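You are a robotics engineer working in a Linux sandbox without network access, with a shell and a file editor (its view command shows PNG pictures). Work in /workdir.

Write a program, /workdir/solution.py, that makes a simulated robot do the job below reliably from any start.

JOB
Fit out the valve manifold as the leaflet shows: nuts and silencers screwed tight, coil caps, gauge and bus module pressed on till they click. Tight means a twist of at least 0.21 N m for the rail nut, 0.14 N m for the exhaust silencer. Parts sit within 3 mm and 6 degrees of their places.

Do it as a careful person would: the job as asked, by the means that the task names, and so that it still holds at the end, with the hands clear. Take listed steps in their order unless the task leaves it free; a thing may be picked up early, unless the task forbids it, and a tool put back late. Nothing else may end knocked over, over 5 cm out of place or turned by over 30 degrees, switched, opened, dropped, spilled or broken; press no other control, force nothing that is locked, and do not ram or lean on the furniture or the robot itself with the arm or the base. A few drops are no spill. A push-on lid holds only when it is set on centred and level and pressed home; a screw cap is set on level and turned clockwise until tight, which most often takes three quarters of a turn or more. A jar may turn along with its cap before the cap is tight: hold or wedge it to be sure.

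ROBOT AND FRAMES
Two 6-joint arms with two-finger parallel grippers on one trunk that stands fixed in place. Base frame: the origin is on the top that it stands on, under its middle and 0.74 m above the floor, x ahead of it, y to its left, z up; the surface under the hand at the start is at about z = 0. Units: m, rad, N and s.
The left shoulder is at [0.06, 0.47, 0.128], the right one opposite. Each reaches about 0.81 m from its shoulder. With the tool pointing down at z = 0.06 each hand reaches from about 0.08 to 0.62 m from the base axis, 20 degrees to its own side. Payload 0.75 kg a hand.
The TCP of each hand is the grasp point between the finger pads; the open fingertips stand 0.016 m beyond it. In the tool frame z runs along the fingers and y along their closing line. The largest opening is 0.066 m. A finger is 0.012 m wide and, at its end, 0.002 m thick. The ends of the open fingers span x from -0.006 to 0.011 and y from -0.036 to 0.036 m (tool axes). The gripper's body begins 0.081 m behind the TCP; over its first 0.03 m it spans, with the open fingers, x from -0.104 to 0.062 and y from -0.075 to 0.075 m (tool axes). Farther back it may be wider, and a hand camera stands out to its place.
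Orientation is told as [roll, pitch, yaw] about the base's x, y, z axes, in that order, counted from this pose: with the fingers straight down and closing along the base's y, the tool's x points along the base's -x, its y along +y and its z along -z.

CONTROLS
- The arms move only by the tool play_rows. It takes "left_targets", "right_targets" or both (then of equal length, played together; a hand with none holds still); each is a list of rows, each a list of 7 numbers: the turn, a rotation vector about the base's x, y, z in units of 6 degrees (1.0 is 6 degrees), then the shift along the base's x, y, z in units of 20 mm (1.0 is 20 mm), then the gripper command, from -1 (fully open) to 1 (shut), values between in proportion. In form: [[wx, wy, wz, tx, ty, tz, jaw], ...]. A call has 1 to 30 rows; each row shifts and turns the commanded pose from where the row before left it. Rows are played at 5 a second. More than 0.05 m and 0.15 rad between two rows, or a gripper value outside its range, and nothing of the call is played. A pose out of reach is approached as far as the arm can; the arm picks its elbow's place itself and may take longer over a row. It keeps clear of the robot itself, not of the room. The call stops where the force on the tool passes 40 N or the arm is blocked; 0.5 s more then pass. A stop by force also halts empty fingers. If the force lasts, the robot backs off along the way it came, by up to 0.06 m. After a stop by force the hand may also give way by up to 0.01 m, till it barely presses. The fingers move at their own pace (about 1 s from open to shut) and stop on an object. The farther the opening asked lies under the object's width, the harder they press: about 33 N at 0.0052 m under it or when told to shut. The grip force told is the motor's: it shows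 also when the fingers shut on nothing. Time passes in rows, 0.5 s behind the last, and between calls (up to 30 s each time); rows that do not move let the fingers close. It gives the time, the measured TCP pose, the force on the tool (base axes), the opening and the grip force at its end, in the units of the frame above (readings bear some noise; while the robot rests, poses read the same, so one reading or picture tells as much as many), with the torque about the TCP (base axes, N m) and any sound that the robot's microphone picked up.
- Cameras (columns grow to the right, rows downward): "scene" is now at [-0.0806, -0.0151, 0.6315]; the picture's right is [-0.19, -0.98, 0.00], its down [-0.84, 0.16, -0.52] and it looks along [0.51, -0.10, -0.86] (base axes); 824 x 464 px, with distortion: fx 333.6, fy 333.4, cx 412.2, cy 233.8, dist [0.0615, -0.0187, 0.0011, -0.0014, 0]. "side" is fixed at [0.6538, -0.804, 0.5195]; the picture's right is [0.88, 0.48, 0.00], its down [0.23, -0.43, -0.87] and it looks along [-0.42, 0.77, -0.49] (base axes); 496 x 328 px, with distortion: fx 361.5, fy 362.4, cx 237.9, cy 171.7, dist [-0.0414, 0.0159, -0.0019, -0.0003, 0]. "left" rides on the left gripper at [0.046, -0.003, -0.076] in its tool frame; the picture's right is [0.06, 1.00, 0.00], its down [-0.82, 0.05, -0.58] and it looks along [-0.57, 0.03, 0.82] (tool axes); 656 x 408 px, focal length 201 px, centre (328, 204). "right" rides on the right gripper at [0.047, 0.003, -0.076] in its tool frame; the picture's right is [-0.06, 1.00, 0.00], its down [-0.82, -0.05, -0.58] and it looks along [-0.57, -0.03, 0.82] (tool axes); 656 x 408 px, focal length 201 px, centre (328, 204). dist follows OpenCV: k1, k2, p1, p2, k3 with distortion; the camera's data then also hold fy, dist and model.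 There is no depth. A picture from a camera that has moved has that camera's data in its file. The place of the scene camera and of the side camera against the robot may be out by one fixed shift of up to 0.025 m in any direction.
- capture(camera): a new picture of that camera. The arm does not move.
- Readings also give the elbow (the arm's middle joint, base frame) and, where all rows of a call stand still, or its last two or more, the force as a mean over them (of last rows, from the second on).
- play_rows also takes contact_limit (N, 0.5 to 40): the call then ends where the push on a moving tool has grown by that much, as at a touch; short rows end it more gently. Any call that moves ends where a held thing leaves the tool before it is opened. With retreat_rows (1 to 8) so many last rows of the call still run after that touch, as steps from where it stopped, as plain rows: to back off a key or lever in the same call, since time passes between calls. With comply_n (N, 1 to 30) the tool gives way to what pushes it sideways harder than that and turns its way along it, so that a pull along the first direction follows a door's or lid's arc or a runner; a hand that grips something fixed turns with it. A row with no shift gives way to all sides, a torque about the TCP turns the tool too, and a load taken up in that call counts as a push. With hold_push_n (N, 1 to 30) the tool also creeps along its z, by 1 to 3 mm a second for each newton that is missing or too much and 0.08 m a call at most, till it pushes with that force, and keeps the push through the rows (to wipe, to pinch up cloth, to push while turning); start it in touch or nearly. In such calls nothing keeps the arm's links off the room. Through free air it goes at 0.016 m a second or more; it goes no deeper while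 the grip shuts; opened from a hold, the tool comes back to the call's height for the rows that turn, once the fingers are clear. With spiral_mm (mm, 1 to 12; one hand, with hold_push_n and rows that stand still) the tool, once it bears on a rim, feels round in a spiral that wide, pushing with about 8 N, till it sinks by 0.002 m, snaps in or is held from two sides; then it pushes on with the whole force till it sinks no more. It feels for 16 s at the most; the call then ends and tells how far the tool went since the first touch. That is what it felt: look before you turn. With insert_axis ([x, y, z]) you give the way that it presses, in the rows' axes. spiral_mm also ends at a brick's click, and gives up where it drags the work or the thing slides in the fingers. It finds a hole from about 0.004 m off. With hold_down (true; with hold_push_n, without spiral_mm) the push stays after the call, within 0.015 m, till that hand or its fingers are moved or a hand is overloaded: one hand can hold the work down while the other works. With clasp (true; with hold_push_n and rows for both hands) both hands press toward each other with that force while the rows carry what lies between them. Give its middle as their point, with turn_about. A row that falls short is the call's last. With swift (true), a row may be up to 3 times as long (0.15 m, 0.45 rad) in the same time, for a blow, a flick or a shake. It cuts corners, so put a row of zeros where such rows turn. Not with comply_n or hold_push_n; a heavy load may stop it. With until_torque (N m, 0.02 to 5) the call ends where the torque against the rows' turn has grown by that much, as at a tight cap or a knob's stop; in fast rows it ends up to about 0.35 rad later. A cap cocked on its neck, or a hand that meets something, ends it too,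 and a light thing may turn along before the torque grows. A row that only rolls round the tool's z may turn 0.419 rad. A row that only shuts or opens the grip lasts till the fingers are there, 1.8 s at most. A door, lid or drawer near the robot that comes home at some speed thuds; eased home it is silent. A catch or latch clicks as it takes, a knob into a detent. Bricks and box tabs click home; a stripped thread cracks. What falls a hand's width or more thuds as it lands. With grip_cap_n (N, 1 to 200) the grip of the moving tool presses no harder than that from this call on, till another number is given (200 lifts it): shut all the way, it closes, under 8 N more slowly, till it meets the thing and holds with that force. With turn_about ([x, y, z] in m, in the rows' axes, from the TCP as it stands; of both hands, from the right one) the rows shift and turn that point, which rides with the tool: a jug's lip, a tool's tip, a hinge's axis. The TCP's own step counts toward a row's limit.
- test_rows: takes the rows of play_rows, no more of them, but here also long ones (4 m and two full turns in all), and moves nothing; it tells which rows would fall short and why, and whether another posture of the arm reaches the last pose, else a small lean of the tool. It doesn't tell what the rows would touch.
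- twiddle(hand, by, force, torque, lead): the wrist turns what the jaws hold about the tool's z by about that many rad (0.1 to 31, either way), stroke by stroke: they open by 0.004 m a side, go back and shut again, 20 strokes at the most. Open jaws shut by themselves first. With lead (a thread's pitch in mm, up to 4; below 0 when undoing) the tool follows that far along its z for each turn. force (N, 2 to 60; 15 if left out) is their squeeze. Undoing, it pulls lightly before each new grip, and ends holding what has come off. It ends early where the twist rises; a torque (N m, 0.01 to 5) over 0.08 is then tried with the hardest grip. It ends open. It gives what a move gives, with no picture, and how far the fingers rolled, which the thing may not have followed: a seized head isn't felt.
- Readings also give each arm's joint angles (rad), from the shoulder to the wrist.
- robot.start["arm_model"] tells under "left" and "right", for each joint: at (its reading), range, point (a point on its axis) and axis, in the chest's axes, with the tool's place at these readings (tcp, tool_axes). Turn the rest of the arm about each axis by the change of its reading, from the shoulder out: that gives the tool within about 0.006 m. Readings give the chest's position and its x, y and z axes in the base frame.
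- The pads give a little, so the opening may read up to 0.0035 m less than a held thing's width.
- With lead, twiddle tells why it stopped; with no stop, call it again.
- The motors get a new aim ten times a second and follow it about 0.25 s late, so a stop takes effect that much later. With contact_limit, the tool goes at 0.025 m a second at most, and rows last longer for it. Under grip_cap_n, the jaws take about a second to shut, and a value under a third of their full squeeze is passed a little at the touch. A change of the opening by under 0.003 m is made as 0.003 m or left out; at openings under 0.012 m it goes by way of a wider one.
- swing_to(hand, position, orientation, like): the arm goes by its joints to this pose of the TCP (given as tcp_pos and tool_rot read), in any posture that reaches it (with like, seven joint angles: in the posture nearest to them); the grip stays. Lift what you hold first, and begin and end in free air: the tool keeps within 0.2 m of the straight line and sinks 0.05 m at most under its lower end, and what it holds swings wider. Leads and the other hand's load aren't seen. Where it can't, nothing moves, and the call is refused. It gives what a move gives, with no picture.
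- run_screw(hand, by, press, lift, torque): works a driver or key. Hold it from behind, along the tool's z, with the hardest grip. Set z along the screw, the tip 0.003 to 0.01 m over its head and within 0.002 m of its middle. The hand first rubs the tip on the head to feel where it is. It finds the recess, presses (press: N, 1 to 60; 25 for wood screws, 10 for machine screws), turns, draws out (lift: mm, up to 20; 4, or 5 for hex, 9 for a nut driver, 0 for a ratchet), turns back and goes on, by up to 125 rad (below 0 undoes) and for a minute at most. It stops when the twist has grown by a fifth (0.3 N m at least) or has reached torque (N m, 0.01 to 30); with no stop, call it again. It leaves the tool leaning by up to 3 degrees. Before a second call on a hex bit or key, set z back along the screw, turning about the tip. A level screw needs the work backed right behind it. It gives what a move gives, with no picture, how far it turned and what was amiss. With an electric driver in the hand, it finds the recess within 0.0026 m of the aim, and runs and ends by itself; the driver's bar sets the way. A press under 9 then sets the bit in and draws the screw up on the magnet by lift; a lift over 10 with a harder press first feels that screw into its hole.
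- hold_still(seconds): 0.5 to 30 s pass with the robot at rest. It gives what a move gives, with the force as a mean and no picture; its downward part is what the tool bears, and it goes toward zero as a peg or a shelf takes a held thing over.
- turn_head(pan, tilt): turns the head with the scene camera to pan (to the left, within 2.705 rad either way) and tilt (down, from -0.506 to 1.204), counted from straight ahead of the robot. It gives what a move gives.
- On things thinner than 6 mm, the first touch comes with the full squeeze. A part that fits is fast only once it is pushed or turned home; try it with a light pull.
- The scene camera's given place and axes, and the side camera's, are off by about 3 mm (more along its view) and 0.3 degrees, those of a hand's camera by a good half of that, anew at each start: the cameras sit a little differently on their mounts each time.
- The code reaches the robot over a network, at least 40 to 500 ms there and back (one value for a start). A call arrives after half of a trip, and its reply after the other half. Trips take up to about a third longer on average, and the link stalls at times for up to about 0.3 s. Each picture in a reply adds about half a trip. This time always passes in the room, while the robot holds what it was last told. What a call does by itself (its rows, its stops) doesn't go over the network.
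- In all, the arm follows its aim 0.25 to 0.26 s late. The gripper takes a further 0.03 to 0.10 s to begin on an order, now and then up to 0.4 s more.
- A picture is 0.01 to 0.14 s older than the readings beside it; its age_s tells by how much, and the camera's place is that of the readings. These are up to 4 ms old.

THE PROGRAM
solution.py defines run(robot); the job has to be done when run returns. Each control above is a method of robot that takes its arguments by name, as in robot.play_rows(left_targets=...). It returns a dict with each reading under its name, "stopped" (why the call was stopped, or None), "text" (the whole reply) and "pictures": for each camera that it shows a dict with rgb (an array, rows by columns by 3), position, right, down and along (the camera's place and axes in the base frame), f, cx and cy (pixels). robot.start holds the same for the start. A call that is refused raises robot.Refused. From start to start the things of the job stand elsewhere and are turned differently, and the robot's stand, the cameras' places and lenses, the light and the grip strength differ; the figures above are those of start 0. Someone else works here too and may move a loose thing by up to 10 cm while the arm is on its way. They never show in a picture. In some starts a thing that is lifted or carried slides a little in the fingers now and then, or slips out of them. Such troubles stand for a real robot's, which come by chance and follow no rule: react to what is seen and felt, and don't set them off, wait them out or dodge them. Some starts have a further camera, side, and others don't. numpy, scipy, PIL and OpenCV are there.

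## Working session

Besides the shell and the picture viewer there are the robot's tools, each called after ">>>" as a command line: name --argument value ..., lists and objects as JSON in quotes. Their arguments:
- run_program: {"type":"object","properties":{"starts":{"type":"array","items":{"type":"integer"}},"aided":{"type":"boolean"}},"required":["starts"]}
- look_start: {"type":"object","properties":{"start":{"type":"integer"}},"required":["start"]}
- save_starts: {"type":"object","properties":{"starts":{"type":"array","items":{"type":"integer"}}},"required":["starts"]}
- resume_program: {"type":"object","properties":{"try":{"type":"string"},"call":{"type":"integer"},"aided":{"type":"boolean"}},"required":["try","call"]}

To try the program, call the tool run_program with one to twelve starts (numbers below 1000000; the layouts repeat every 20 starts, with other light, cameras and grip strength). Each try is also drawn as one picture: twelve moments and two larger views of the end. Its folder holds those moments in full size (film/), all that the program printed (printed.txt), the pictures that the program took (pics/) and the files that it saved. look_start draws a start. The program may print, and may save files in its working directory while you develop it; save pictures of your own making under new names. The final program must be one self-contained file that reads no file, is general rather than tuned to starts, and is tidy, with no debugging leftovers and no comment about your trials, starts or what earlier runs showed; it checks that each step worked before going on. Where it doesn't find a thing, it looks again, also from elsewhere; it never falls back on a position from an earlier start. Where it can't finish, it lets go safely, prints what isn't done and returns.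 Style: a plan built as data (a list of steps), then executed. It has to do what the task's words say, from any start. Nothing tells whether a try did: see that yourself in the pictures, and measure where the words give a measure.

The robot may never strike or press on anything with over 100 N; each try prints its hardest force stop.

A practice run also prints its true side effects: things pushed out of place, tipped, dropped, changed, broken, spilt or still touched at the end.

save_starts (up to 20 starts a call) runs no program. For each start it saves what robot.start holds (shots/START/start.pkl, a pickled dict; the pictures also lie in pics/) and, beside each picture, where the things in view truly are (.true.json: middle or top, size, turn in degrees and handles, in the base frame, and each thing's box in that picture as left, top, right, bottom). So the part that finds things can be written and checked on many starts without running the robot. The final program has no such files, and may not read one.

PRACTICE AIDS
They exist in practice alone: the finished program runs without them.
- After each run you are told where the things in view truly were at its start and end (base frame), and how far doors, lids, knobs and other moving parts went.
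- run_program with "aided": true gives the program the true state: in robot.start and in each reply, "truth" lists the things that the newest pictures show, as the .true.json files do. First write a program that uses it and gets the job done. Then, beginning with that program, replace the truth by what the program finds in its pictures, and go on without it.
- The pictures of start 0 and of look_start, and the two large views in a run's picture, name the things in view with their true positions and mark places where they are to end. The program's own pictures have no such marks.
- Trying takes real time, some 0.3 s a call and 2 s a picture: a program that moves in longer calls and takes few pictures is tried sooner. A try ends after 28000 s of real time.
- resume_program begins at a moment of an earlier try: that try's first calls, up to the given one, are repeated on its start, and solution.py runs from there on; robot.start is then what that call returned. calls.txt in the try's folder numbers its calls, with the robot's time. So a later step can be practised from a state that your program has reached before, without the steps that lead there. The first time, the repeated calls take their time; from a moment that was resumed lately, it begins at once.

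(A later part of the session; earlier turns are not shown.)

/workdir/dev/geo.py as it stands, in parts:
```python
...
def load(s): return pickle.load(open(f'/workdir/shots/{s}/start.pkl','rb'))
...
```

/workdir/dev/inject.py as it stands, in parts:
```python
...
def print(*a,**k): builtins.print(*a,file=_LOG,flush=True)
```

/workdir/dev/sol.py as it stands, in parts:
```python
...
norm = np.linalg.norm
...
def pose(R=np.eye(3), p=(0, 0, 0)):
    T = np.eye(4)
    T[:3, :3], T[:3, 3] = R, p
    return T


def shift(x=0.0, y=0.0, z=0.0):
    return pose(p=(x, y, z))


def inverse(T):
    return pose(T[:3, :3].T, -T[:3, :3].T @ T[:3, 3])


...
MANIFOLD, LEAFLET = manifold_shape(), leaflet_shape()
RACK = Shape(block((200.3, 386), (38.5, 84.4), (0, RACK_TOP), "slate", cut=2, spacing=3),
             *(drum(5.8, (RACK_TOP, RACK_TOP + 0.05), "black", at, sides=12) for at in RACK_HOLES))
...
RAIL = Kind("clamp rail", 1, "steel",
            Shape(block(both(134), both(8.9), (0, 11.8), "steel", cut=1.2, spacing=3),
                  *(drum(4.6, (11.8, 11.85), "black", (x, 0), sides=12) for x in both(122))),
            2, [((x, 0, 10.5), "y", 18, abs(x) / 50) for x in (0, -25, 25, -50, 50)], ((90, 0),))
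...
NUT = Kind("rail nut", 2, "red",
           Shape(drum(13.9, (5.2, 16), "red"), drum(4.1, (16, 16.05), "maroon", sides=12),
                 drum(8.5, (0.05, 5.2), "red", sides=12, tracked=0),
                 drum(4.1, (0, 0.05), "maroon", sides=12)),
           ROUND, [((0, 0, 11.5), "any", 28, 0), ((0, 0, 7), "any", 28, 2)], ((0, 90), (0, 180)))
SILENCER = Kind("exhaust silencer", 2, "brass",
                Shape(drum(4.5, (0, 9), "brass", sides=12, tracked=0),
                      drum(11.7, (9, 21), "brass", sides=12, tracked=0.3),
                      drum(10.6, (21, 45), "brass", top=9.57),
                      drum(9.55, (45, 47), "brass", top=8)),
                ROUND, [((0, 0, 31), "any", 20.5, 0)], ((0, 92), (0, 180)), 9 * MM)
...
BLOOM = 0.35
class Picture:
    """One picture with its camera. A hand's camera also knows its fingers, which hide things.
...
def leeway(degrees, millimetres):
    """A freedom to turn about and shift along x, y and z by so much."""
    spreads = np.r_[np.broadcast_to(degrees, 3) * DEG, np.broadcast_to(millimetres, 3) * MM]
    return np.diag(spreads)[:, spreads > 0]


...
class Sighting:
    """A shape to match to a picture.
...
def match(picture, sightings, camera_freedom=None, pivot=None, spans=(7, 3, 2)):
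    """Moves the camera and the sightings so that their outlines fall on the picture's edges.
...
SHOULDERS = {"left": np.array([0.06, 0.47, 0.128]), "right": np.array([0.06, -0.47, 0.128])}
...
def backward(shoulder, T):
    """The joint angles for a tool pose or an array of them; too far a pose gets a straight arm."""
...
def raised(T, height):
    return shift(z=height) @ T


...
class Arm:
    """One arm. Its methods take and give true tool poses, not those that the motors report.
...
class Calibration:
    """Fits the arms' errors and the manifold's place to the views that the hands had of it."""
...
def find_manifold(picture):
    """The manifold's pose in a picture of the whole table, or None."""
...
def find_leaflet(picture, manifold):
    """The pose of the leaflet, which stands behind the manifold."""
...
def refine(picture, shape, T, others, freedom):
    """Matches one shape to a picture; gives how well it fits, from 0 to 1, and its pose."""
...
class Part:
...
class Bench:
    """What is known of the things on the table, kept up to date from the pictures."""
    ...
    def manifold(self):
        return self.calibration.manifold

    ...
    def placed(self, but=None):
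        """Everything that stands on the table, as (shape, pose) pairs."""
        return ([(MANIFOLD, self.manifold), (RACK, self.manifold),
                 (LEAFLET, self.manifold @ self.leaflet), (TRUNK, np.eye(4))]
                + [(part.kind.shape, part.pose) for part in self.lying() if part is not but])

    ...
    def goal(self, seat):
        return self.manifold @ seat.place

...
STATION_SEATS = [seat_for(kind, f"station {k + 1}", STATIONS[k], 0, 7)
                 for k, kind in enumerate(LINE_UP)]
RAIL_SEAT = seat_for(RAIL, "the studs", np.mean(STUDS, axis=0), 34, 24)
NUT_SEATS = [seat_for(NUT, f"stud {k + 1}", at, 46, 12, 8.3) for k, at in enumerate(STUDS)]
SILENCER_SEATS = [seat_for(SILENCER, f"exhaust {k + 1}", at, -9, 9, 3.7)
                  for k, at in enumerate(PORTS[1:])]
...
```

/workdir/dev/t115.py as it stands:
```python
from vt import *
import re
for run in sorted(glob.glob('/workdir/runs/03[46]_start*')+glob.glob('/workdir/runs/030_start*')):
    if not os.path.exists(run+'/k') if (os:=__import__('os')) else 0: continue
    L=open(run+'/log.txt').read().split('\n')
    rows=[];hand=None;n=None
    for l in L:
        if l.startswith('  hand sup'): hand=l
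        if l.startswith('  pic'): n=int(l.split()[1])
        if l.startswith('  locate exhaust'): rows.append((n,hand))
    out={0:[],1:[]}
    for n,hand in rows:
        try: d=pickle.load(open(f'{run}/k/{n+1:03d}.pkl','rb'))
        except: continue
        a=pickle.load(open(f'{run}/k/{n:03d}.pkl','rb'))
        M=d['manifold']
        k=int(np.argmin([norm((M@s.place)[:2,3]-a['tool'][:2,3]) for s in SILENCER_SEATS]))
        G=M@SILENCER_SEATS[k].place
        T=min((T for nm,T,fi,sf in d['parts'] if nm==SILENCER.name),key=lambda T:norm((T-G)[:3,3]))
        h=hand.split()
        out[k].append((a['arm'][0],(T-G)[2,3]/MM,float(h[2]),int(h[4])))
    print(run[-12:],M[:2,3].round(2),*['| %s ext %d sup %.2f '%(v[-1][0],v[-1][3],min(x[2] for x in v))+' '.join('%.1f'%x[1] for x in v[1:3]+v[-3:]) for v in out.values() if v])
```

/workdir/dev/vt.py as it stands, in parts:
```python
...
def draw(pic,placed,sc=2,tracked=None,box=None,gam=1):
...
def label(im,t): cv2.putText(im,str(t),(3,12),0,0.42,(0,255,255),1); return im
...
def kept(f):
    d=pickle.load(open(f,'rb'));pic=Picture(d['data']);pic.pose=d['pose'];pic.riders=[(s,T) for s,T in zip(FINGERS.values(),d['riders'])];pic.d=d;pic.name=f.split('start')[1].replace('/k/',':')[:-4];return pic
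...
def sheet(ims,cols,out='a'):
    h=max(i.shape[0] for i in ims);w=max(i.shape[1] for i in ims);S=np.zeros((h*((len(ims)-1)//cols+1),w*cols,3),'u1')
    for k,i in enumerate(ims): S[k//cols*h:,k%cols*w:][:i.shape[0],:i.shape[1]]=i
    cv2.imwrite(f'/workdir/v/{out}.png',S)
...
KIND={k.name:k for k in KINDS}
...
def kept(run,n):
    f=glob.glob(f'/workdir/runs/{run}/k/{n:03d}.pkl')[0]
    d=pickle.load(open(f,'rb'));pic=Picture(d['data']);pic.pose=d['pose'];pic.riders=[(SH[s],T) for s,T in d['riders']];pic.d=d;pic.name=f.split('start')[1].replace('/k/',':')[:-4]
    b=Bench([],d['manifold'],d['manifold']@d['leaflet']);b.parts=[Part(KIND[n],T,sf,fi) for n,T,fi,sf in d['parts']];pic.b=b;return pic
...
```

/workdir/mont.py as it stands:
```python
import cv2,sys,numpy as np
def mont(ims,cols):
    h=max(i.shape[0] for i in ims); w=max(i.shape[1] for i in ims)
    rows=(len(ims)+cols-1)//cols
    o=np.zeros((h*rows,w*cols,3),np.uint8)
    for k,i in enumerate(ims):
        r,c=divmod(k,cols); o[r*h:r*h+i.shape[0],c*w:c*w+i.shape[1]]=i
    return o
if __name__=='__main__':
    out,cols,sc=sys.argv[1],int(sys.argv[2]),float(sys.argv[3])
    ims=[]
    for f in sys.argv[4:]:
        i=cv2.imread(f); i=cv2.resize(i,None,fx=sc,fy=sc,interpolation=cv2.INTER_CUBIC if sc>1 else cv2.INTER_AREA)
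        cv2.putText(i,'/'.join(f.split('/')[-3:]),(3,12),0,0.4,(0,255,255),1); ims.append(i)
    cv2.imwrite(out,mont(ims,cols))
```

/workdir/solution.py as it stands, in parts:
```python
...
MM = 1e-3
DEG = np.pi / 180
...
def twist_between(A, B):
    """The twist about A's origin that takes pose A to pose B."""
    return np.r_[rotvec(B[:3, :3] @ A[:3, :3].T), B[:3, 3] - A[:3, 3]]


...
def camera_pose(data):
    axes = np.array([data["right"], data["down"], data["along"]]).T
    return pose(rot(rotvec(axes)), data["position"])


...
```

```bash
cd /workdir/dev && sed -i "s/startswith('  pic')/startswith('  pic ')/" t115.py && OMP_NUM_THREADS=1 python t115.py
```

```text
030_start180 [ 0.34 -0.1 ] | r ext 262 sup 0.96 3.5 3.7 0.5 -0.1 0.0 | r ext 175 sup 0.89 3.8 3.5 0.7 -0.0 -0.3
030_start182 [ 0.29 -0.05] | r ext 252 sup 0.86 3.7 3.0 0.2 -0.1 -0.3 | r ext 130 sup 0.92 3.1 3.2 -0.2 -0.4 -1.1
030_start183 [ 0.29 -0.  ] | r ext 257 sup 0.87 4.1 3.5 0.6 -0.1 -0.0 | r ext 130 sup 0.94 3.4 3.1 0.7 0.0 -0.1
030_start184 [ 0.34 -0.  ] | r ext 216 sup 0.88 3.4 3.4 0.2 -0.1 -0.4 | r ext 134 sup 0.88 3.1 3.6 0.7 -0.1 -0.4
030_start185 [0.29 0.1 ] | l ext 150 sup 0.76 3.9 3.5 -0.2 -0.6 -0.6 | r ext 131 sup 0.91 5.3 3.2 -0.0 -0.4 -0.5
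030_start186 [0.34 0.05] | l ext 137 sup 0.89 3.7 3.9 0.9 0.2 -0.2 | r ext 129 sup 0.90 3.1 3.2 0.4 -0.3 -0.3
030_start187 [0.33 0.  ] | r ext 239 sup 0.89 2.8 3.3 0.1 -0.2 -0.2 | r ext 131 sup 0.90 2.8 3.1 0.0 -0.6 -0.7
030_start188 [ 0.34 -0.1 ] | r ext 268 sup 0.94 2.7 3.6 0.7 0.0 -0.3 | r ext 164 sup 0.88 3.4 3.4 0.3 0.1 -0.2
030_start189 [0.34 0.1 ] | l ext 142 sup 0.91 4.7 4.2 0.9 0.5 -0.1 | r ext 142 sup 0.73 3.9 3.5 -0.1 -0.4 -0.4
030_start191 [ 0.34 -0.1 ] | r ext 256 sup 0.92 2.9 3.8 0.2 -0.2 -0.2 | r ext 153 sup 0.87 3.5 3.8 0.2 -0.4 -0.3
030_start192 [0.29 0.  ] | r ext 246 sup 0.84 2.9 3.2 -0.0 -0.4 -0.7 | r ext 129 sup 0.91 3.4 3.2 0.1 -0.6 -0.5
030_start197 [ 0.29 -0.05] | r ext 275 sup 0.92 3.6 3.1 -0.2 -0.6 -0.7 | r ext 132 sup 0.90 3.0 3.0 -0.1 -0.1 -0.6
034_start240 [ 0.34 -0.1 ] | r ext 267 sup 0.87 4.0 4.0 0.2 -0.3 -0.6 | r ext 162 sup 0.87 4.2 3.3 0.2 -0.2 -0.3
034_start241 [0.34 0.  ] | r ext 227 sup 0.89 2.4 3.3 0.1 -0.5 -0.8 | r ext 130 sup 0.87 2.3 3.0 0.0 -0.6 -0.9
034_start242 [ 0.29 -0.05] | r ext 269 sup 0.81 3.8 3.8 0.2 -0.5 -0.6 | r ext 131 sup 0.82 3.2 3.3 -0.2 -0.6 -1.0
034_start243 [ 0.29 -0.  ] | r ext 262 sup 0.89 3.4 3.3 0.2 -0.2 -0.3 | r ext 132 sup 0.91 3.4 3.1 0.2 -0.5 -0.5
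034_start244 [ 0.34 -0.  ] | r ext 235 sup 0.92 4.1 3.7 0.1 -0.3 -0.5 | r ext 130 sup 0.88 3.9 3.4 0.0 -0.4 -0.7
034_start245 [0.29 0.1 ] | l ext 150 sup 0.87 3.9 3.4 0.1 -0.6 -0.7 | r ext 132 sup 0.95 4.1 3.8 0.5 0.0 0.1
034_start246 [0.34 0.05] | l ext 135 sup 0.90 4.4 4.3 0.5 0.0 0.2 | r ext 131 sup 0.93 4.3 3.1 0.3 -0.6 -0.5
034_start247 [0.33 0.  ] | r ext 293 sup 0.84 3.0 3.2 0.1 -0.6 -0.4 | r ext 131 sup 0.89 3.3 3.2 -0.1 -0.6 -0.4
034_start248 [ 0.34 -0.1 ] | r ext 270 sup 0.93 3.4 3.5 -0.2 -0.4 -0.4 | r ext 176 sup 0.91 3.8 3.5 0.4 -0.1 -0.6
034_start249 [0.33 0.1 ] | l ext 144 sup 0.87 3.0 3.3 0.6 0.1 -0.6 | r ext 136 sup 0.84 3.5 4.3 1.0 0.4 0.4
034_start250 [ 0.29 -0.  ] | r ext 271 sup 0.94 3.1 3.5 1.0 -0.0 -0.1 | r ext 131 sup 0.95 2.5 3.1 0.3 0.2 -0.3
034_start251 [ 0.34 -0.1 ] | r ext 282 sup 0.93 3.6 3.7 0.1 -0.2 -0.4 | r ext 150 sup 0.87 4.2 3.4 0.5 -0.0 0.0
036_start264 [ 0.34 -0.  ] | r ext 262 sup 0.95 3.5 3.5 0.4 -0.2 -0.4 | r ext 132 sup 0.88 3.1 3.5 0.1 -0.4 -0.4
036_start265 [0.29 0.1 ] | l ext 146 sup 0.95 3.7 3.8 0.2 -0.3 -0.3 | r ext 131 sup 0.91 4.1 4.2 1.0 0.6 0.2
036_start266 [0.34 0.05] | l ext 141 sup 0.84 3.6 3.7 0.4 -0.1 -0.2 | r ext 130 sup 0.90 3.8 3.6 0.4 -0.2 -0.3
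036_start267 [0.33 0.  ] | r ext 306 sup 0.91 3.0 3.5 0.3 -0.4 -0.5 | r ext 129 sup 0.90 3.1 3.2 0.0 -0.6 -0.5
036_start268 [ 0.34 -0.1 ] | r ext 263 sup 0.95 3.9 4.1 0.4 -0.2 -0.2 | r ext 173 sup 0.89 4.0 3.4 0.2 -0.1 -0.5
036_start269 [0.34 0.1 ] | l ext 135 sup 0.90 4.8 3.8 1.1 0.2 -0.0 | r ext 133 sup 0.88 2.2 4.4 1.0 0.3 0.1
036_start270 [0.29 0.  ] | r ext 266 sup 0.90 3.6 3.2 0.1 -0.4 -0.8 | r ext 131 sup 0.95 2.9 3.1 0.4 -0.2 -0.4
036_start271 [ 0.34 -0.1 ] | r ext 259 sup 0.96 3.6 3.4 0.9 0.0 -0.2 | r ext 154 sup 0.97 1.5 3.5 0.8 0.3 0.0
036_start272 [0.29 0.  ] | r ext 282 sup 0.92 3.3 3.2 -0.1 -0.3 -0.6 | r ext 137 sup 0.96 2.6 3.2 -0.4 -0.6 -0.4
036_start273 [0.29 0.  ] | r ext 235 sup 0.92 3.0 3.1 0.3 -0.6 -0.7 | r ext 132 sup 0.95 2.9 2.9 -0.1 -0.5 -0.4
036_start274 [0.34 0.  ] | r ext 252 sup 0.93 4.0 4.2 0.4 -0.0 -0.3 | r ext 127 sup 0.89 3.9 3.6 0.6 0.1 -0.4
036_start275 [ 0.35 -0.1 ] | r ext 259 sup 0.94 3.9 3.7 -0.1 -0.4 -0.5 | r ext 172 sup 0.86 3.6 3.6 0.1 -0.3 -0.5
```

```bash
cd /workdir && cmp solution.py bak/final036.py; cat > dev/t116.py <<'E'
from vt import *
ref=None
for n in [811,816,824,834,841,849,858,868,879,888,897,907,918,928,943,963,980,1002,1007]:
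    P=camera_pose(json.load(open(f'/workdir/runs/037_start285/pics/{n}_right.json')))
    if n==816 or ref is None: ref=P
    t=twist_between(ref,P);print(n,t[:3]/DEG,t[3:]/MM)
E
cd dev && OMP_NUM_THREADS=1 python t116.py; ls ../runs/037_start285/pics | grep right.png | sort -n | tr '\n' ' '; sed -n 1,135p ../src/i_handling.py
```

```text
811 [0. 0. 0.] [0. 0. 0.]
816 [0. 0. 0.] [0. 0. 0.]
824 [-0.23 -0.33  0.43] [-0.4  0.1  0.2]
834 [ 0.14 -0.25  0.15] [ 0.  -0.4 -1.3]
841 [ 0.11 -0.33  0.11] [-1.1 -0.2 -1.4]
849 [-0.06  0.87 -0.51] [ 1.3  0.5 -4.4]
858 [-0.4   1.96 -1.26] [ 3.5 -1.  -6. ]
868 [-0.61  2.55 -1.17] [ 4.3 -1.3 -7.3]
879 [-0.15  3.16 -1.88] [ 6.7 -2.6 -9.6]
888 [ 0.    3.15 -1.88] [ 6.8 -1.6 -9. ]
897 [ 0.01  3.24 -1.7 ] [ 6.9 -1.7 -7.4]
907 [ 0.19  4.24 -2.44] [ 9.7 -2.7 -8.9]
918 [ 0.39  3.95 -2.69] [ 9.5 -2.9 -7.4]
928 [ 1.22  5.47 -3.31] [13.2 -5.1 -7.9]
943 [ 1.33  6.13 -4.86] [ 25.6  -9.7 -10.1]
963 [ 0.24  5.65 -5.08] [ 28.  -14.4 -10.6]
980 [ 2.48  5.33 -4.92] [ 25.3  -9.7 -11.2]
1002 [ 1.08  7.23 -3.71] [16.9 -6.2 23.9]
1007 [ 1.16  7.33 -4.2 ] [ 16.5  -7.1 -10.7]
000_right.png 031_right.png 035_right.png 039_right.png 043_right.png 046_right.png 363_right.png 381_right.png 539_right.png 543_right.png 551_right.png 560_right.png 567_right.png 575_right.png 582_right.png 590_right.png 598_right.png 606_right.png 617_right.png 784_right.png 793_right.png 795_right.png 797_right.png 803_right.png 808_right.png 811_right.png 816_right.png 824_right.png 834_right.png 841_right.png 849_right.png 858_right.png 868_right.png 879_right.png 888_right.png 897_right.png 907_right.png 918_right.png 928_right.png 943_right.png 963_right.png 980_right.png 1002_right.png 1007_right.png 1014_right.png 1016_right.png 1046_right.png 1050_right.png 1057_right.png 1062_right.png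 1065_right.png 1074_right.png 1076_right.png 1078_right.png 1088_right.png 1099_right.png 1102_right.png 1106_right.png 1109_right.png 1112_right.png 1122_right.png 1124_right.png 1126_right.png 1134_right.png 1145_right.png 1148_right.png 1152_right.png 1161_right.png 1163_right.png 1171_right.png 1174_right.png 1179_right.png 

# ------------------------------------------------------------------------------------ handling

class Handler:
    """Moves the arms about the bench: to look, to pick parts up and to bring them somewhere."""

    HEADROOM, BERTH = 0.108, 0.012
    # Calibration views of the manifold: (mm along it, distance, roll, tilt out, tilt aside).
    VIEWS = ((80, 0.24, -55, 5, 0), (70, 0.19, -140, 10, 0), (90, 0.19, -40, 0, 20),
             (50, 0.19, 40, 25, 0), (80, 0.19, 125, 10, -15))

    def __init__(self, robot):
        self.robot = robot
        self.arms = [Arm(robot, name) for name in SHOULDERS]
        self.bench = None

    def get_bearings(self):
        """Finds the manifold, calibrates both arms against it and surveys the table."""
        for arm in self.arms:
            arm.follow(arm.route(arm.tool, self.parking(arm), 0.2))
        data = capture(self.robot, "scene")
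        manifold = find_manifold(Picture(data))
        if manifold is None:
            raise Trouble("the manifold is not in sight")
        self.bench = bench = Bench(self.arms, manifold, find_leaflet(Picture(data), manifold))
        for arm in self.arms:
            arm.elbow_room = 0.17 + manifold[1, 3] * np.sign(arm.shoulder[1])
            self.tour(arm, self.VIEWS)
        picture = bench.overview(capture(self.robot, "scene"))
        bench.leaflet = inverse(bench.manifold) @ find_leaflet(picture, bench.manifold)
        bench.survey(picture)

    def tour(self, arm, views):
        """Pictures of the manifold from several sides; each improves the arm's calibration."""
        side, pictures = np.sign(arm.shoulder[1]), []
        for along, distance, roll, *tilt in views:
            target = apply(self.bench.manifold, [-side * along * MM, 0, DECK * MM])
            T = arm.viewpoint(target, distance, side * roll * DEG, np.array(tilt) * DEG)
            self.travel(arm, arm.eased(raised(T, max(0.125 - T[2, 3], 0))))
            arm.set_jaw(WIDEST)
            pictures.append(self.bench.look(arm))
        self.park(arm)
        return pictures

    @staticmethod
    def parking(arm):
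        return pose(DOWNWARD, arm.shoulder * [1, 0.95, 0] + [0.3, 0, 0.25])

    def park(self, arm):
        if norm(arm.tool[:3, 3] - self.parking(arm)[:3, 3]) > 0.05:
            self.travel(arm, self.parking(arm))

    def make_room(self, arm):
        for other in self.arms:
            if other is not arm and not other.load:
                self.park(other)

    def stand_clear(self):
        for arm in self.arms if self.bench else ():
            self.park(arm)

    def in_the_way_of(self, arm):
        """What an arm has to keep clear of; the other arm makes room unless it holds something."""
        placed = self.bench.obstacles()
        for other in self.arms:
            if other is not arm and other.load:
                placed += other.body() + [(HAND_ROOM, other.tool),
                                          (other.load.kind.shape, other.tool @ other.hold)]
        return placed

    def travel(self, arm, goal):
        """Takes a hand, with its load, over everything on the table to a pose."""
        if norm(goal - self.parking(arm)) > 0:
            self.make_room(arm)
        start, placed = arm.tool, self.in_the_way_of(arm)
        load = apply(arm.hold, arm.load.kind.shape.points) if arm.load else HAND_POINTS[:6]
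        height = self.HEADROOM + max(-(load @ T[2, :3]).min() for T in (start, goal))

        def gap(T):
            return min(hand_gap(T, arm.jaw, placed), gap_to(apply(T, load), placed))

        ends = [(T[:3, 3], min(gap(T) - 2 * MM, self.BERTH)) for T in (start, goal)]

        def lack(path):
            """How much room is lacking along a path; less is needed near a cramped end."""
            return max(min(self.BERTH, *(room + norm(T[:3, 3] - end) / 12 for end, room in ends))
                       - gap(T) for T in path)

        ways = [arm.route(start, goal, height + extra, inset)
                for extra in (0, 0.08) for inset in (0, 0.12)]
        if norm(twist_between(start, goal) / np.repeat([1.0, 0.05], 3)) < 1:
            ways.insert(0, arm.sweep(start, goal))
        clear = (way for way in ways if lack(way) < 0 and arm.passes(way))
        way = next(clear, None) or min(ways, key=lambda way: lack(way) - 0.01 * arm.passes(way))
        way is ways[0] or log('  detour', [w is way for w in ways].index(True), np.array([lack(w) for w in ways]) / MM)  # DEV
        if not arm.follow(way):
            arm.relax()
            raise Trouble(f"the {arm.name} arm was stopped on its way")

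    def view(self, target, distance=0.17):
        """A picture of a point from the free hand that gets there more easily, or None."""
        def effort(option):
            arm, T, tilt = option
            return arm.strain(T) + abs(tilt) / 30 + 0.1 * norm(T - arm.tool)

        options = [(arm, arm.viewpoint(target, distance, roll * DEG, (tilt * DEG, 0)), tilt)
                   for arm in self.arms if not arm.load for roll in range(-120, 121, 60)
                   for tilt in range(-30, 61, 15)]
        for arm, T, _ in sorted(options, key=effort):
            if (arm.strain(T) < 1 and hand_gap(T, WIDEST, self.in_the_way_of(arm)) > 0.025
                    and arm.can_work_at(T)):
                self.travel(arm, T)
                arm.set_jaw(WIDEST)
                return self.bench.look(arm)
        return None

    def survey_near(self, target, distance=0.17):
        picture = self.view(target, distance)
        if picture:
            self.bench.survey(picture, within=1.5 * distance)

    def survey_all(self, camera):
        self.stand_clear()
        self.bench.survey(self.bench.overview(capture(self.robot, camera)))

    def survey_deck(self):
        """Looks whether the rail has come to lie along the manifold."""
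        pictures = [picture for arm in self.arms for picture in self.tour(arm, self.VIEWS[::4])]
        T = find_rail_on(self.bench.manifold, pictures, self.bench.placed())
        if T is not None:
            self.bench.parts.append(Part(RAIL, T, self.bench.CLOSE))
            log('  found on deck', T[:3, 3] / MM, 'lean %.0f' % (lean(T) / DEG), truth_near(RAIL.name, T[:3, 3]))  # DEV

    def surveys(self, kind):
```

>>> save_starts --starts '[285]'

```text
shots/285: start.pkl, pics/000_scene.true.json, pics/000_right.true.json, pics/000_left.true.json, pics/000_side.true.json
```

```bash
cd /workdir; ls runs/037_start285/pics | grep png | sort -n | head -18 | tr '\n' ' '; cat > dev/t117.py <<'E'
from vt import *
sol.trace=lambda *a:0
class R: start=pickle.load(open('/workdir/shots/285/start.pkl','rb'))
arms=[Arm(R,n) for n in SHOULDERS];A=dict(zip(SHOULDERS,arms))
P='/workdir/runs/037_start285/pics/'
def data(name):
    d=json.load(open(P+name+'.json'));d['rgb']=cv2.imread(P+name+'.png')[:,:,::-1];return d
names=sorted((f.split('/')[-1][:-4] for f in glob.glob(P+'*.png')),key=lambda s:int(s.split('_')[0]))
sc=data([n for n in names if 'scene' in n][1]);M=find_manifold(Picture(sc));b=Bench(arms,M,find_leaflet(Picture(sc),M))
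def look(name,opening):
    arm=A[name.split('_')[1]];d=data(name)
    arm.reading=camera_pose(d)@inverse(arm.nominal_mount);arm.joints=backward(arm.shoulder,arm.reading);arm.opening=opening
    sol.capture=lambda *a:d
    print(name,end='');return b.look(arm)
for n in [n for n in names if 0<int(n.split('_')[0])<47 and 'scene' not in n]: look(n,.066)
b.parts=[Part(s.kind,b.goal(s),.1,True) for s in STATION_SEATS+[RAIL_SEAT]+NUT_SEATS]
for n in (539,543,551,560,567,575,582,590,598,606,617): look(f'{n}_right',.04)
b.parts+=[Part(s.kind,raised(b.goal(s),h*MM),.1,True) for s,h in zip(SILENCER_SEATS,(0,4))];part=b.parts[-1];ims=[]
for n in [808,811,816,824,834,841,849,858,868,879,888,897,907,918,928,943,963,980,1002,1007,1014,1016]:
    pic=look(f'{n}_right',.0305 if n<1014 else .066)
    sc,part.pose=refine(pic,SILENCER.shape,part.pose,b.placed(but=part),leeway(0,(.2,.2,2)));print('      sil %.2f'%sc,(part.pose-b.goal(SILENCER_SEATS[1]))[:3,3]/MM)
    if n in(811,816,841,868): ims.append(label(draw(pic,b.placed(),1.2,gam=.8),n))
sheet(ims,2)
E
cd dev && OMP_NUM_THREADS=1 python t117.py | sed 's/ sd.*//' | awk '/sil/{print prev $0; prev=""; next} {if(prev!="")print prev; prev=$0}'
```

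```text
000_left.png 000_right.png 000_scene.png 000_side.png 005_scene.png 009_left.png 012_left.png 017_left.png 020_left.png 024_left.png 031_right.png 035_right.png 039_right.png 043_right.png 046_right.png 051_scene.png 076_left.png 087_left.png 009_left  hand sup 0.99 ext 743 innov [ 3.1  -2.06 -0.66] [17.83  6.17 -4.53]
012_left  hand sup 1.00 ext 425 innov [ 0.03  0.22 -0.01] [-0.62 -0.65 -0.54]
017_left  hand sup 1.00 ext 724 innov [-0.06 -0.19 -0.  ] [-0.28  1.45 -0.09]
020_left  hand sup 0.99 ext 551 innov [ 0.25  0.02 -0.01] [-0.27 -0.88  0.02]
024_left  hand sup 0.97 ext 637 innov [ 0.03 -0.11 -0.03] [-0.01 -0.53  0.7 ]
031_right  hand sup 0.98 ext 655 innov [3.56 0.65 0.83] [-7.48 13.55  3.67]
035_right  hand sup 0.99 ext 368 innov [ 0.23 -0.35  0.15] [-1.47 -2.75 -0.4 ]
039_right  hand sup 0.97 ext 560 innov [ 0.3  -0.16 -0.07] [-0.55 -1.39  0.14]
043_right  hand sup 0.98 ext 517 innov [-0.37 -0.36 -0.  ] [-0.59  0.04  0.06]
046_right  hand sup 0.99 ext 706 innov [-0.03  0.09  0.02] [ 0.17 -0.3   0.13]
539_right  hand sup 0.93 ext 123 innov [0.   0.32 0.  ] [0.63 0.21 0.14]
543_right  hand sup 0.90 ext 96 innov [-0.04  0.22  0.02] [-0.05  0.53  0.53]
551_right  hand sup 0.88 ext 96 innov [-0.01  0.2  -0.04] [0.03 0.38 0.23]
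560_right  hand sup 0.88 ext 97 innov [-0.03  0.33 -0.04] [0.28 0.48 0.4 ]
567_right  hand sup 0.89 ext 95 innov [-0.07  0.23 -0.08] [0.12 0.67 0.58]
575_right  hand sup 0.88 ext 97 innov [-0.05  0.45 -0.03] [0.26 0.31 0.63]
582_right  hand sup 0.89 ext 97 innov [-0.02  0.35 -0.  ] [0.29 0.32 0.31]
590_right  hand sup 0.87 ext 88 innov [-0.05  0.01  0.06] [-0.07  0.41  0.19]
598_right  hand sup 0.89 ext 91 innov [-0.35  0.83 -0.18] [0.69 1.16 1.45]
606_right  hand sup 0.87 ext 91 innov [-0.01 -0.13  0.1 ] [-0.38  0.17  0.02]
617_right  hand sup 0.89 ext 91 innov [-0.02 -0.16  0.08] [-0.46  0.27  0.07]
808_right  hand sup 0.95 ext 156 innov [-0.17 -0.19  0.05] [-0.77 -0.21 -0.12]      sil 0.89 [0.   0.07 5.  ]
811_right  hand sup 0.98 ext 217 innov [-0.15 -3.18  0.09] [-3.75  0.42  0.05]      sil 0.93 [0.04 0.17 4.14]
816_right  hand sup 0.92 ext 175 innov [-1.71 -3.75  0.2 ] [-2.06  1.54  3.54]      sil 0.93 [-0.13 -0.13  5.3 ]
824_right  hand sup 0.93 ext 178 innov [-0.89 -2.45  0.09] [-1.46  0.85  1.69]      sil 0.93 [-0.39 -0.47  5.2 ]
834_right  hand sup 0.95 ext 178 innov [-0.64 -2.02  0.05] [-1.29  0.44  1.51]      sil 0.92 [-0.62 -0.5   4.47]
841_right  hand sup 0.95 ext 178 innov [-0.34 -1.17  0.05] [-0.38  0.11  0.67]      sil 0.94 [-0.88 -0.45  3.79]
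849_right  hand sup 0.91 ext 178 innov [-1.04 -2.6   0.04] [-1.07  0.62  2.44]      sil 0.90 [-1.11 -0.46  4.09]
858_right  hand sup 0.89 ext 175 innov [-1.13 -2.94  0.08] [-1.45  0.74  2.46]      sil 0.91 [-1.21 -0.32  3.59]
868_right  hand sup 0.88 ext 175 innov [-1.15 -3.07  0.05] [-1.35  0.62  2.95]      sil 0.90 [-1.37 -0.37  3.55]
879_right  hand sup 0.82 ext 135 innov [-2.1  -3.95  0.11] [-1.71  1.91  4.39]      sil 0.91 [-1.34 -0.33  3.25]
888_right  hand sup 0.80 ext 135 innov [-1.92 -3.57  0.21] [-1.23  1.62  4.25]      sil 0.90 [-1.46 -0.18  3.19]
897_right  hand sup 0.89 ext 177 innov [-0.99 -4.08  0.09] [-1.97  0.39  3.11]      sil 0.91 [-1.45 -0.49  3.86]
907_right  hand sup 0.69 ext 135 innov [-2.32 -3.79  0.43] [-1.22  2.73  4.93]      sil 0.90 [-1.49 -0.71  3.63]
918_right  hand sup 0.62 ext 136 innov [-2.15 -2.97  0.52] [-0.78  2.76  4.49]      sil 0.90 [-1.53 -0.6   3.63]
928_right  hand sup 0.55 ext 134 innov [ 2.44  1.02 -0.1 ] [ 0.47 -2.18 -3.62]      sil 0.90 [-1.52 -0.89  3.2 ]
943_right  hand sup 0.91 ext 132 innov [-2.88  0.88  0.88] [0.19 6.1  5.3 ]      sil 0.86 [-1.41 -0.8   1.86]
963_right  hand sup 0.90 ext 135 innov [-2.8   0.38  0.87] [0.16 6.   5.73]      sil 0.83 [-1.3  -0.86  1.9 ]
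980_right  hand sup 0.88 ext 133 innov [-2.16  0.92  0.72] [0.58 4.87 4.26]      sil 0.87 [-1.43 -0.88  2.25]
1002_right  hand sup 0.72 ext 165 innov [0.62 0.38 0.34] [0.58 0.83 0.18]      sil 0.88 [-1.16 -1.42  0.79]
1007_right  hand sup 0.57 ext 132 innov [ 2.5   1.59 -0.11] [ 0.69 -1.94 -3.62]      sil 0.89 [-1.24 -1.02  3.05]
1014_right  hand sup 0.81 ext 215 innov [-1.04  0.43  0.14] [-2.76  5.76  5.08]      sil 0.91 [-0.67 -0.49  3.68]
1016_right  hand sup 0.99 ext 253 innov [ 1.23  2.95 -0.02] [ 4.99 -1.76 -1.72]      sil 0.91 [-0.6  -0.47  2.49]
```

View /workdir/v/a.png

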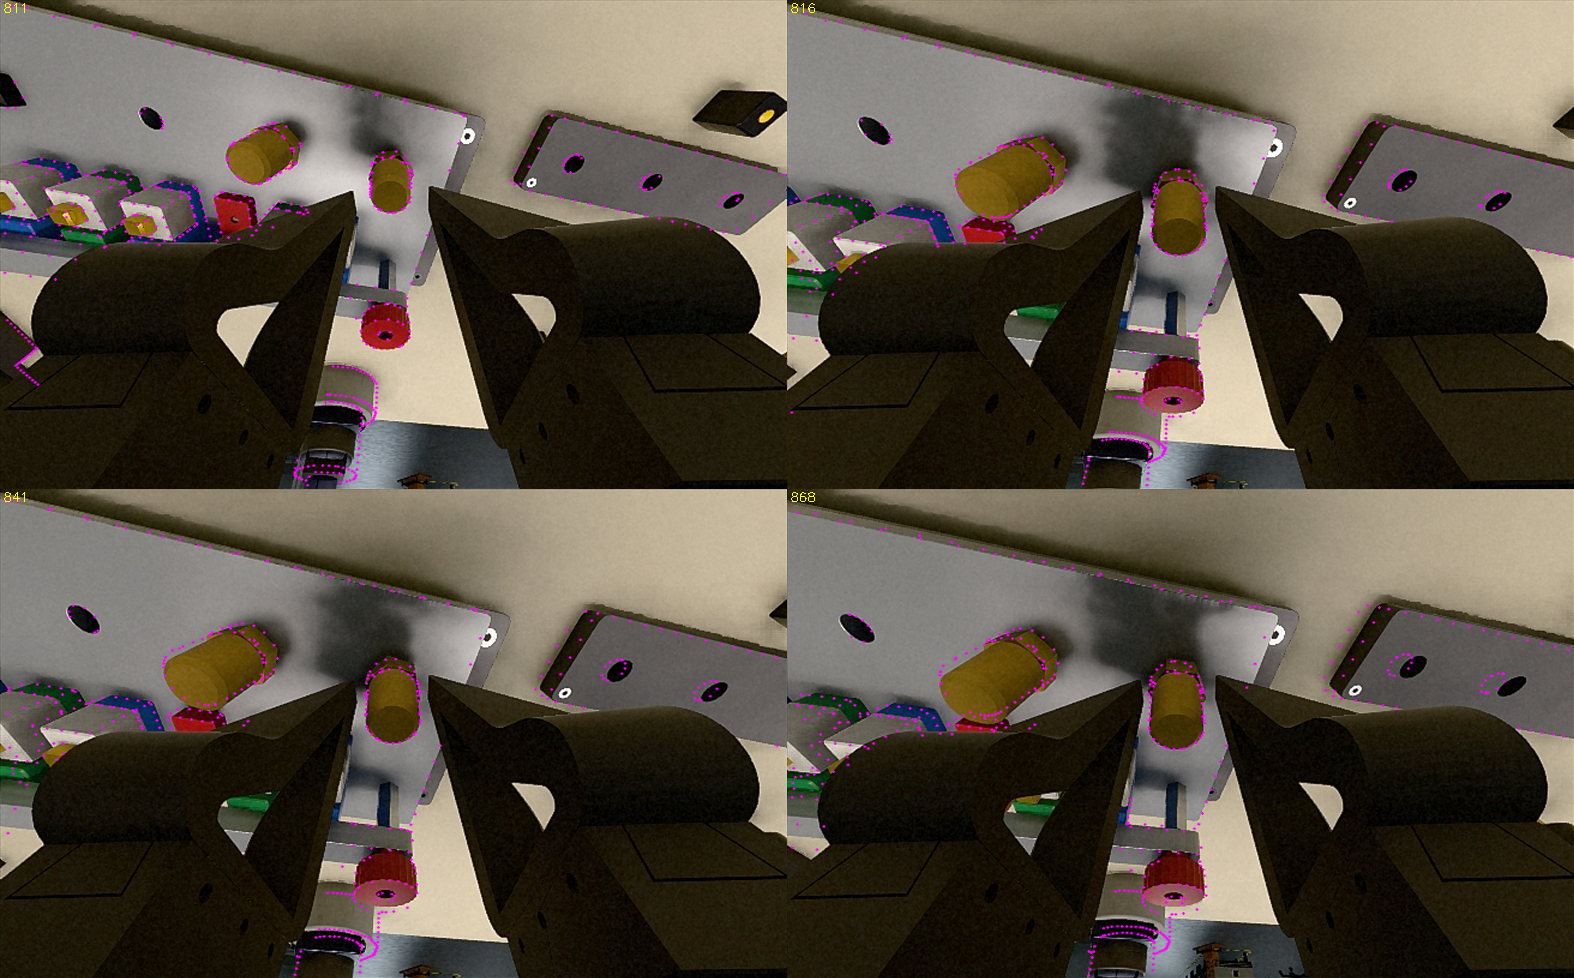

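```bash
cd /workdir && cat > dev/t118.py <<'E'
from vt import *
part=int(sys.argv[1]);res=[]
runs=sorted(glob.glob('/workdir/runs/03[46]_start*'))[part::2]
for run in runs:
    for f in sorted(glob.glob(run+'/k/*.pkl'))[12::5]:
        pic=kept(f);d=pic.d
        if 'tool' not in d or norm(d['tool'][:2,3]-d['manifold'][:2,3])>.27: continue
        b=pic.b;P=pic.pose.copy();mount=inverse(d['tool'])@P
        if d['load']: pic.riders.append((KIND[d['load']].shape,inverse(mount)@d['hold']))
        fit=[False]*4+[p.fitted and p.kind not in(NUT,SILENCER,RAIL) for p in b.parts]
        row=[pic.name,d['load']]
        for rack,parts in((0,0),(1,0),(1,.3)):
            pic.pose,pic.bloom=P.copy(),BLOOM
            S=[Sighting(*p,trust=1 if p[0] is MANIFOLD else rack if p[0] is RACK else parts*fi) for p,fi in zip(b.placed(),fit)]
            match(pic,S,leeway(.4,1),d['tool'][:3,3],spans=(5,))
            C=match(pic,S,leeway(2,6),d['tool'][:3,3],spans=(3,2))
            row.append((twist_between(d['tool'],pic.pose@inverse(mount)),C,S[0].support,S[0].extent,S[1].support,S[1].extent))
        pic.pose,pic.bloom=P.copy(),BLOOM
        S=[Sighting(*p,trust=p[0] is RACK,freedom=leeway((0,0,1),(3,3,1)) if p[0] is RACK else None) for p in b.placed()]
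        match(pic,S,spans=(5,2));row.append((twist_between(np.eye(4),inverse(b.manifold@shift(*RACK.middle))@S[1].pose@shift(*RACK.middle)),S[1].support,S[1].extent))
        res.append(row)
pickle.dump(res,open(f'lm{part}.pkl','wb'))
E
cd dev && time (OMP_NUM_THREADS=1 python t118.py 0 & OMP_NUM_THREADS=1 python t118.py 1; wait); cat > t119.py <<'E'
from vt import *
R=pickle.load(open('lm0.pkl','rb'))+pickle.load(open('lm1.pkl','rb'));print(len(R))
for v in (2,3,4):
    ok=[r for r in R if r[v][2]>.8 and r[v][3]>150]
    t=np.array([r[v][0] for r in ok]);a=norm(t[:,:3],axis=1)/DEG;s=norm(t[:,3:],axis=1)/MM
    m=np.array([r[v][0]@np.linalg.solve(2*r[v][1]+Calibration.SCATTER,r[v][0]) for r in ok])
    print(v,len(ok),'rot',np.percentile(a,[50,90,99,100]),'mm',np.percentile(s,[50,90,99,100]),'maha',np.percentile(m,[50,90,99,100]),[(ok[i][0],round(a[i],1),int(ok[i][v][3])) for i in np.argsort(-a)[:6]])
by={}
for r in R:
    if r[5][2]>150 and r[2][3]>150: by.setdefault(r[0][:3],[]).append(np.r_[r[5][0][2]/DEG,r[5][0][3:]/MM,r[5][1]])
for k,v in sorted(by.items()): print(k,len(v),np.median(v,0),np.std(v,0))
E
OMP_NUM_THREADS=1 python t119.py
```

```text
746
2 337 rot [0.19 0.7  1.37 2.98] mm [0.47 1.59 4.11 4.64] maha [  5.46  38.38 117.26 170.49] [('243:158', np.float64(3.0), 152), ('245:113', np.float64(1.4), 158), ('240:078', np.float64(1.4), 182), ('275:108', np.float64(1.4), 201), ('243:113', np.float64(1.3), 160), ('242:068', np.float64(1.3), 154)]
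3 332 rot [0.17 0.63 1.15 2.98] mm [0.45 1.33 3.27 3.63] maha [  6.19  38.72 193.68 219.19] [('243:158', np.float64(3.0), 152), ('241:093', np.float64(1.2), 168), ('249:063', np.float64(1.2), 206), ('270:143', np.float64(1.2), 175), ('240:078', np.float64(1.1), 183), ('270:053', np.float64(1.0), 220)]
4 151 rot [0.15 0.42 1.04 1.07] mm [0.4  1.02 1.59 1.99] maha [ 6.26 23.74 71.93 82.96] [('266:083', np.float64(1.1), 162), ('266:108', np.float64(1.0), 157), ('266:088', np.float64(1.0), 159), ('246:078', np.float64(0.8), 163), ('245:068', np.float64(0.8), 159), ('249:033', np.float64(0.7), 300)]
242 2 [ 0.02  0.21 -0.55  0.59  1.  ] [0.07 0.33 0.35 0.19 0.  ]
246 1 [ 0.02 -0.03 -0.27  1.66  1.  ] [0. 0. 0. 0. 0.]
249 1 [ 0.13 -0.12 -0.26  1.09  1.  ] [0. 0. 0. 0. 0.]
251 2 [-0.2   0.37 -1.27 -0.37  1.  ] [0.31 0.08 1.15 0.26 0.  ]
271 3 [ 0.03  0.2  -0.7   0.01  1.  ] [0.22 0.2  0.65 0.14 0.  ]
275 3 [ 0.04  0.36 -0.37 -0.09  1.  ] [0.14 0.19 0.6  0.46 0.  ]
real	0m52.167s
user	1m37.003s
sys	0m0.633s
```

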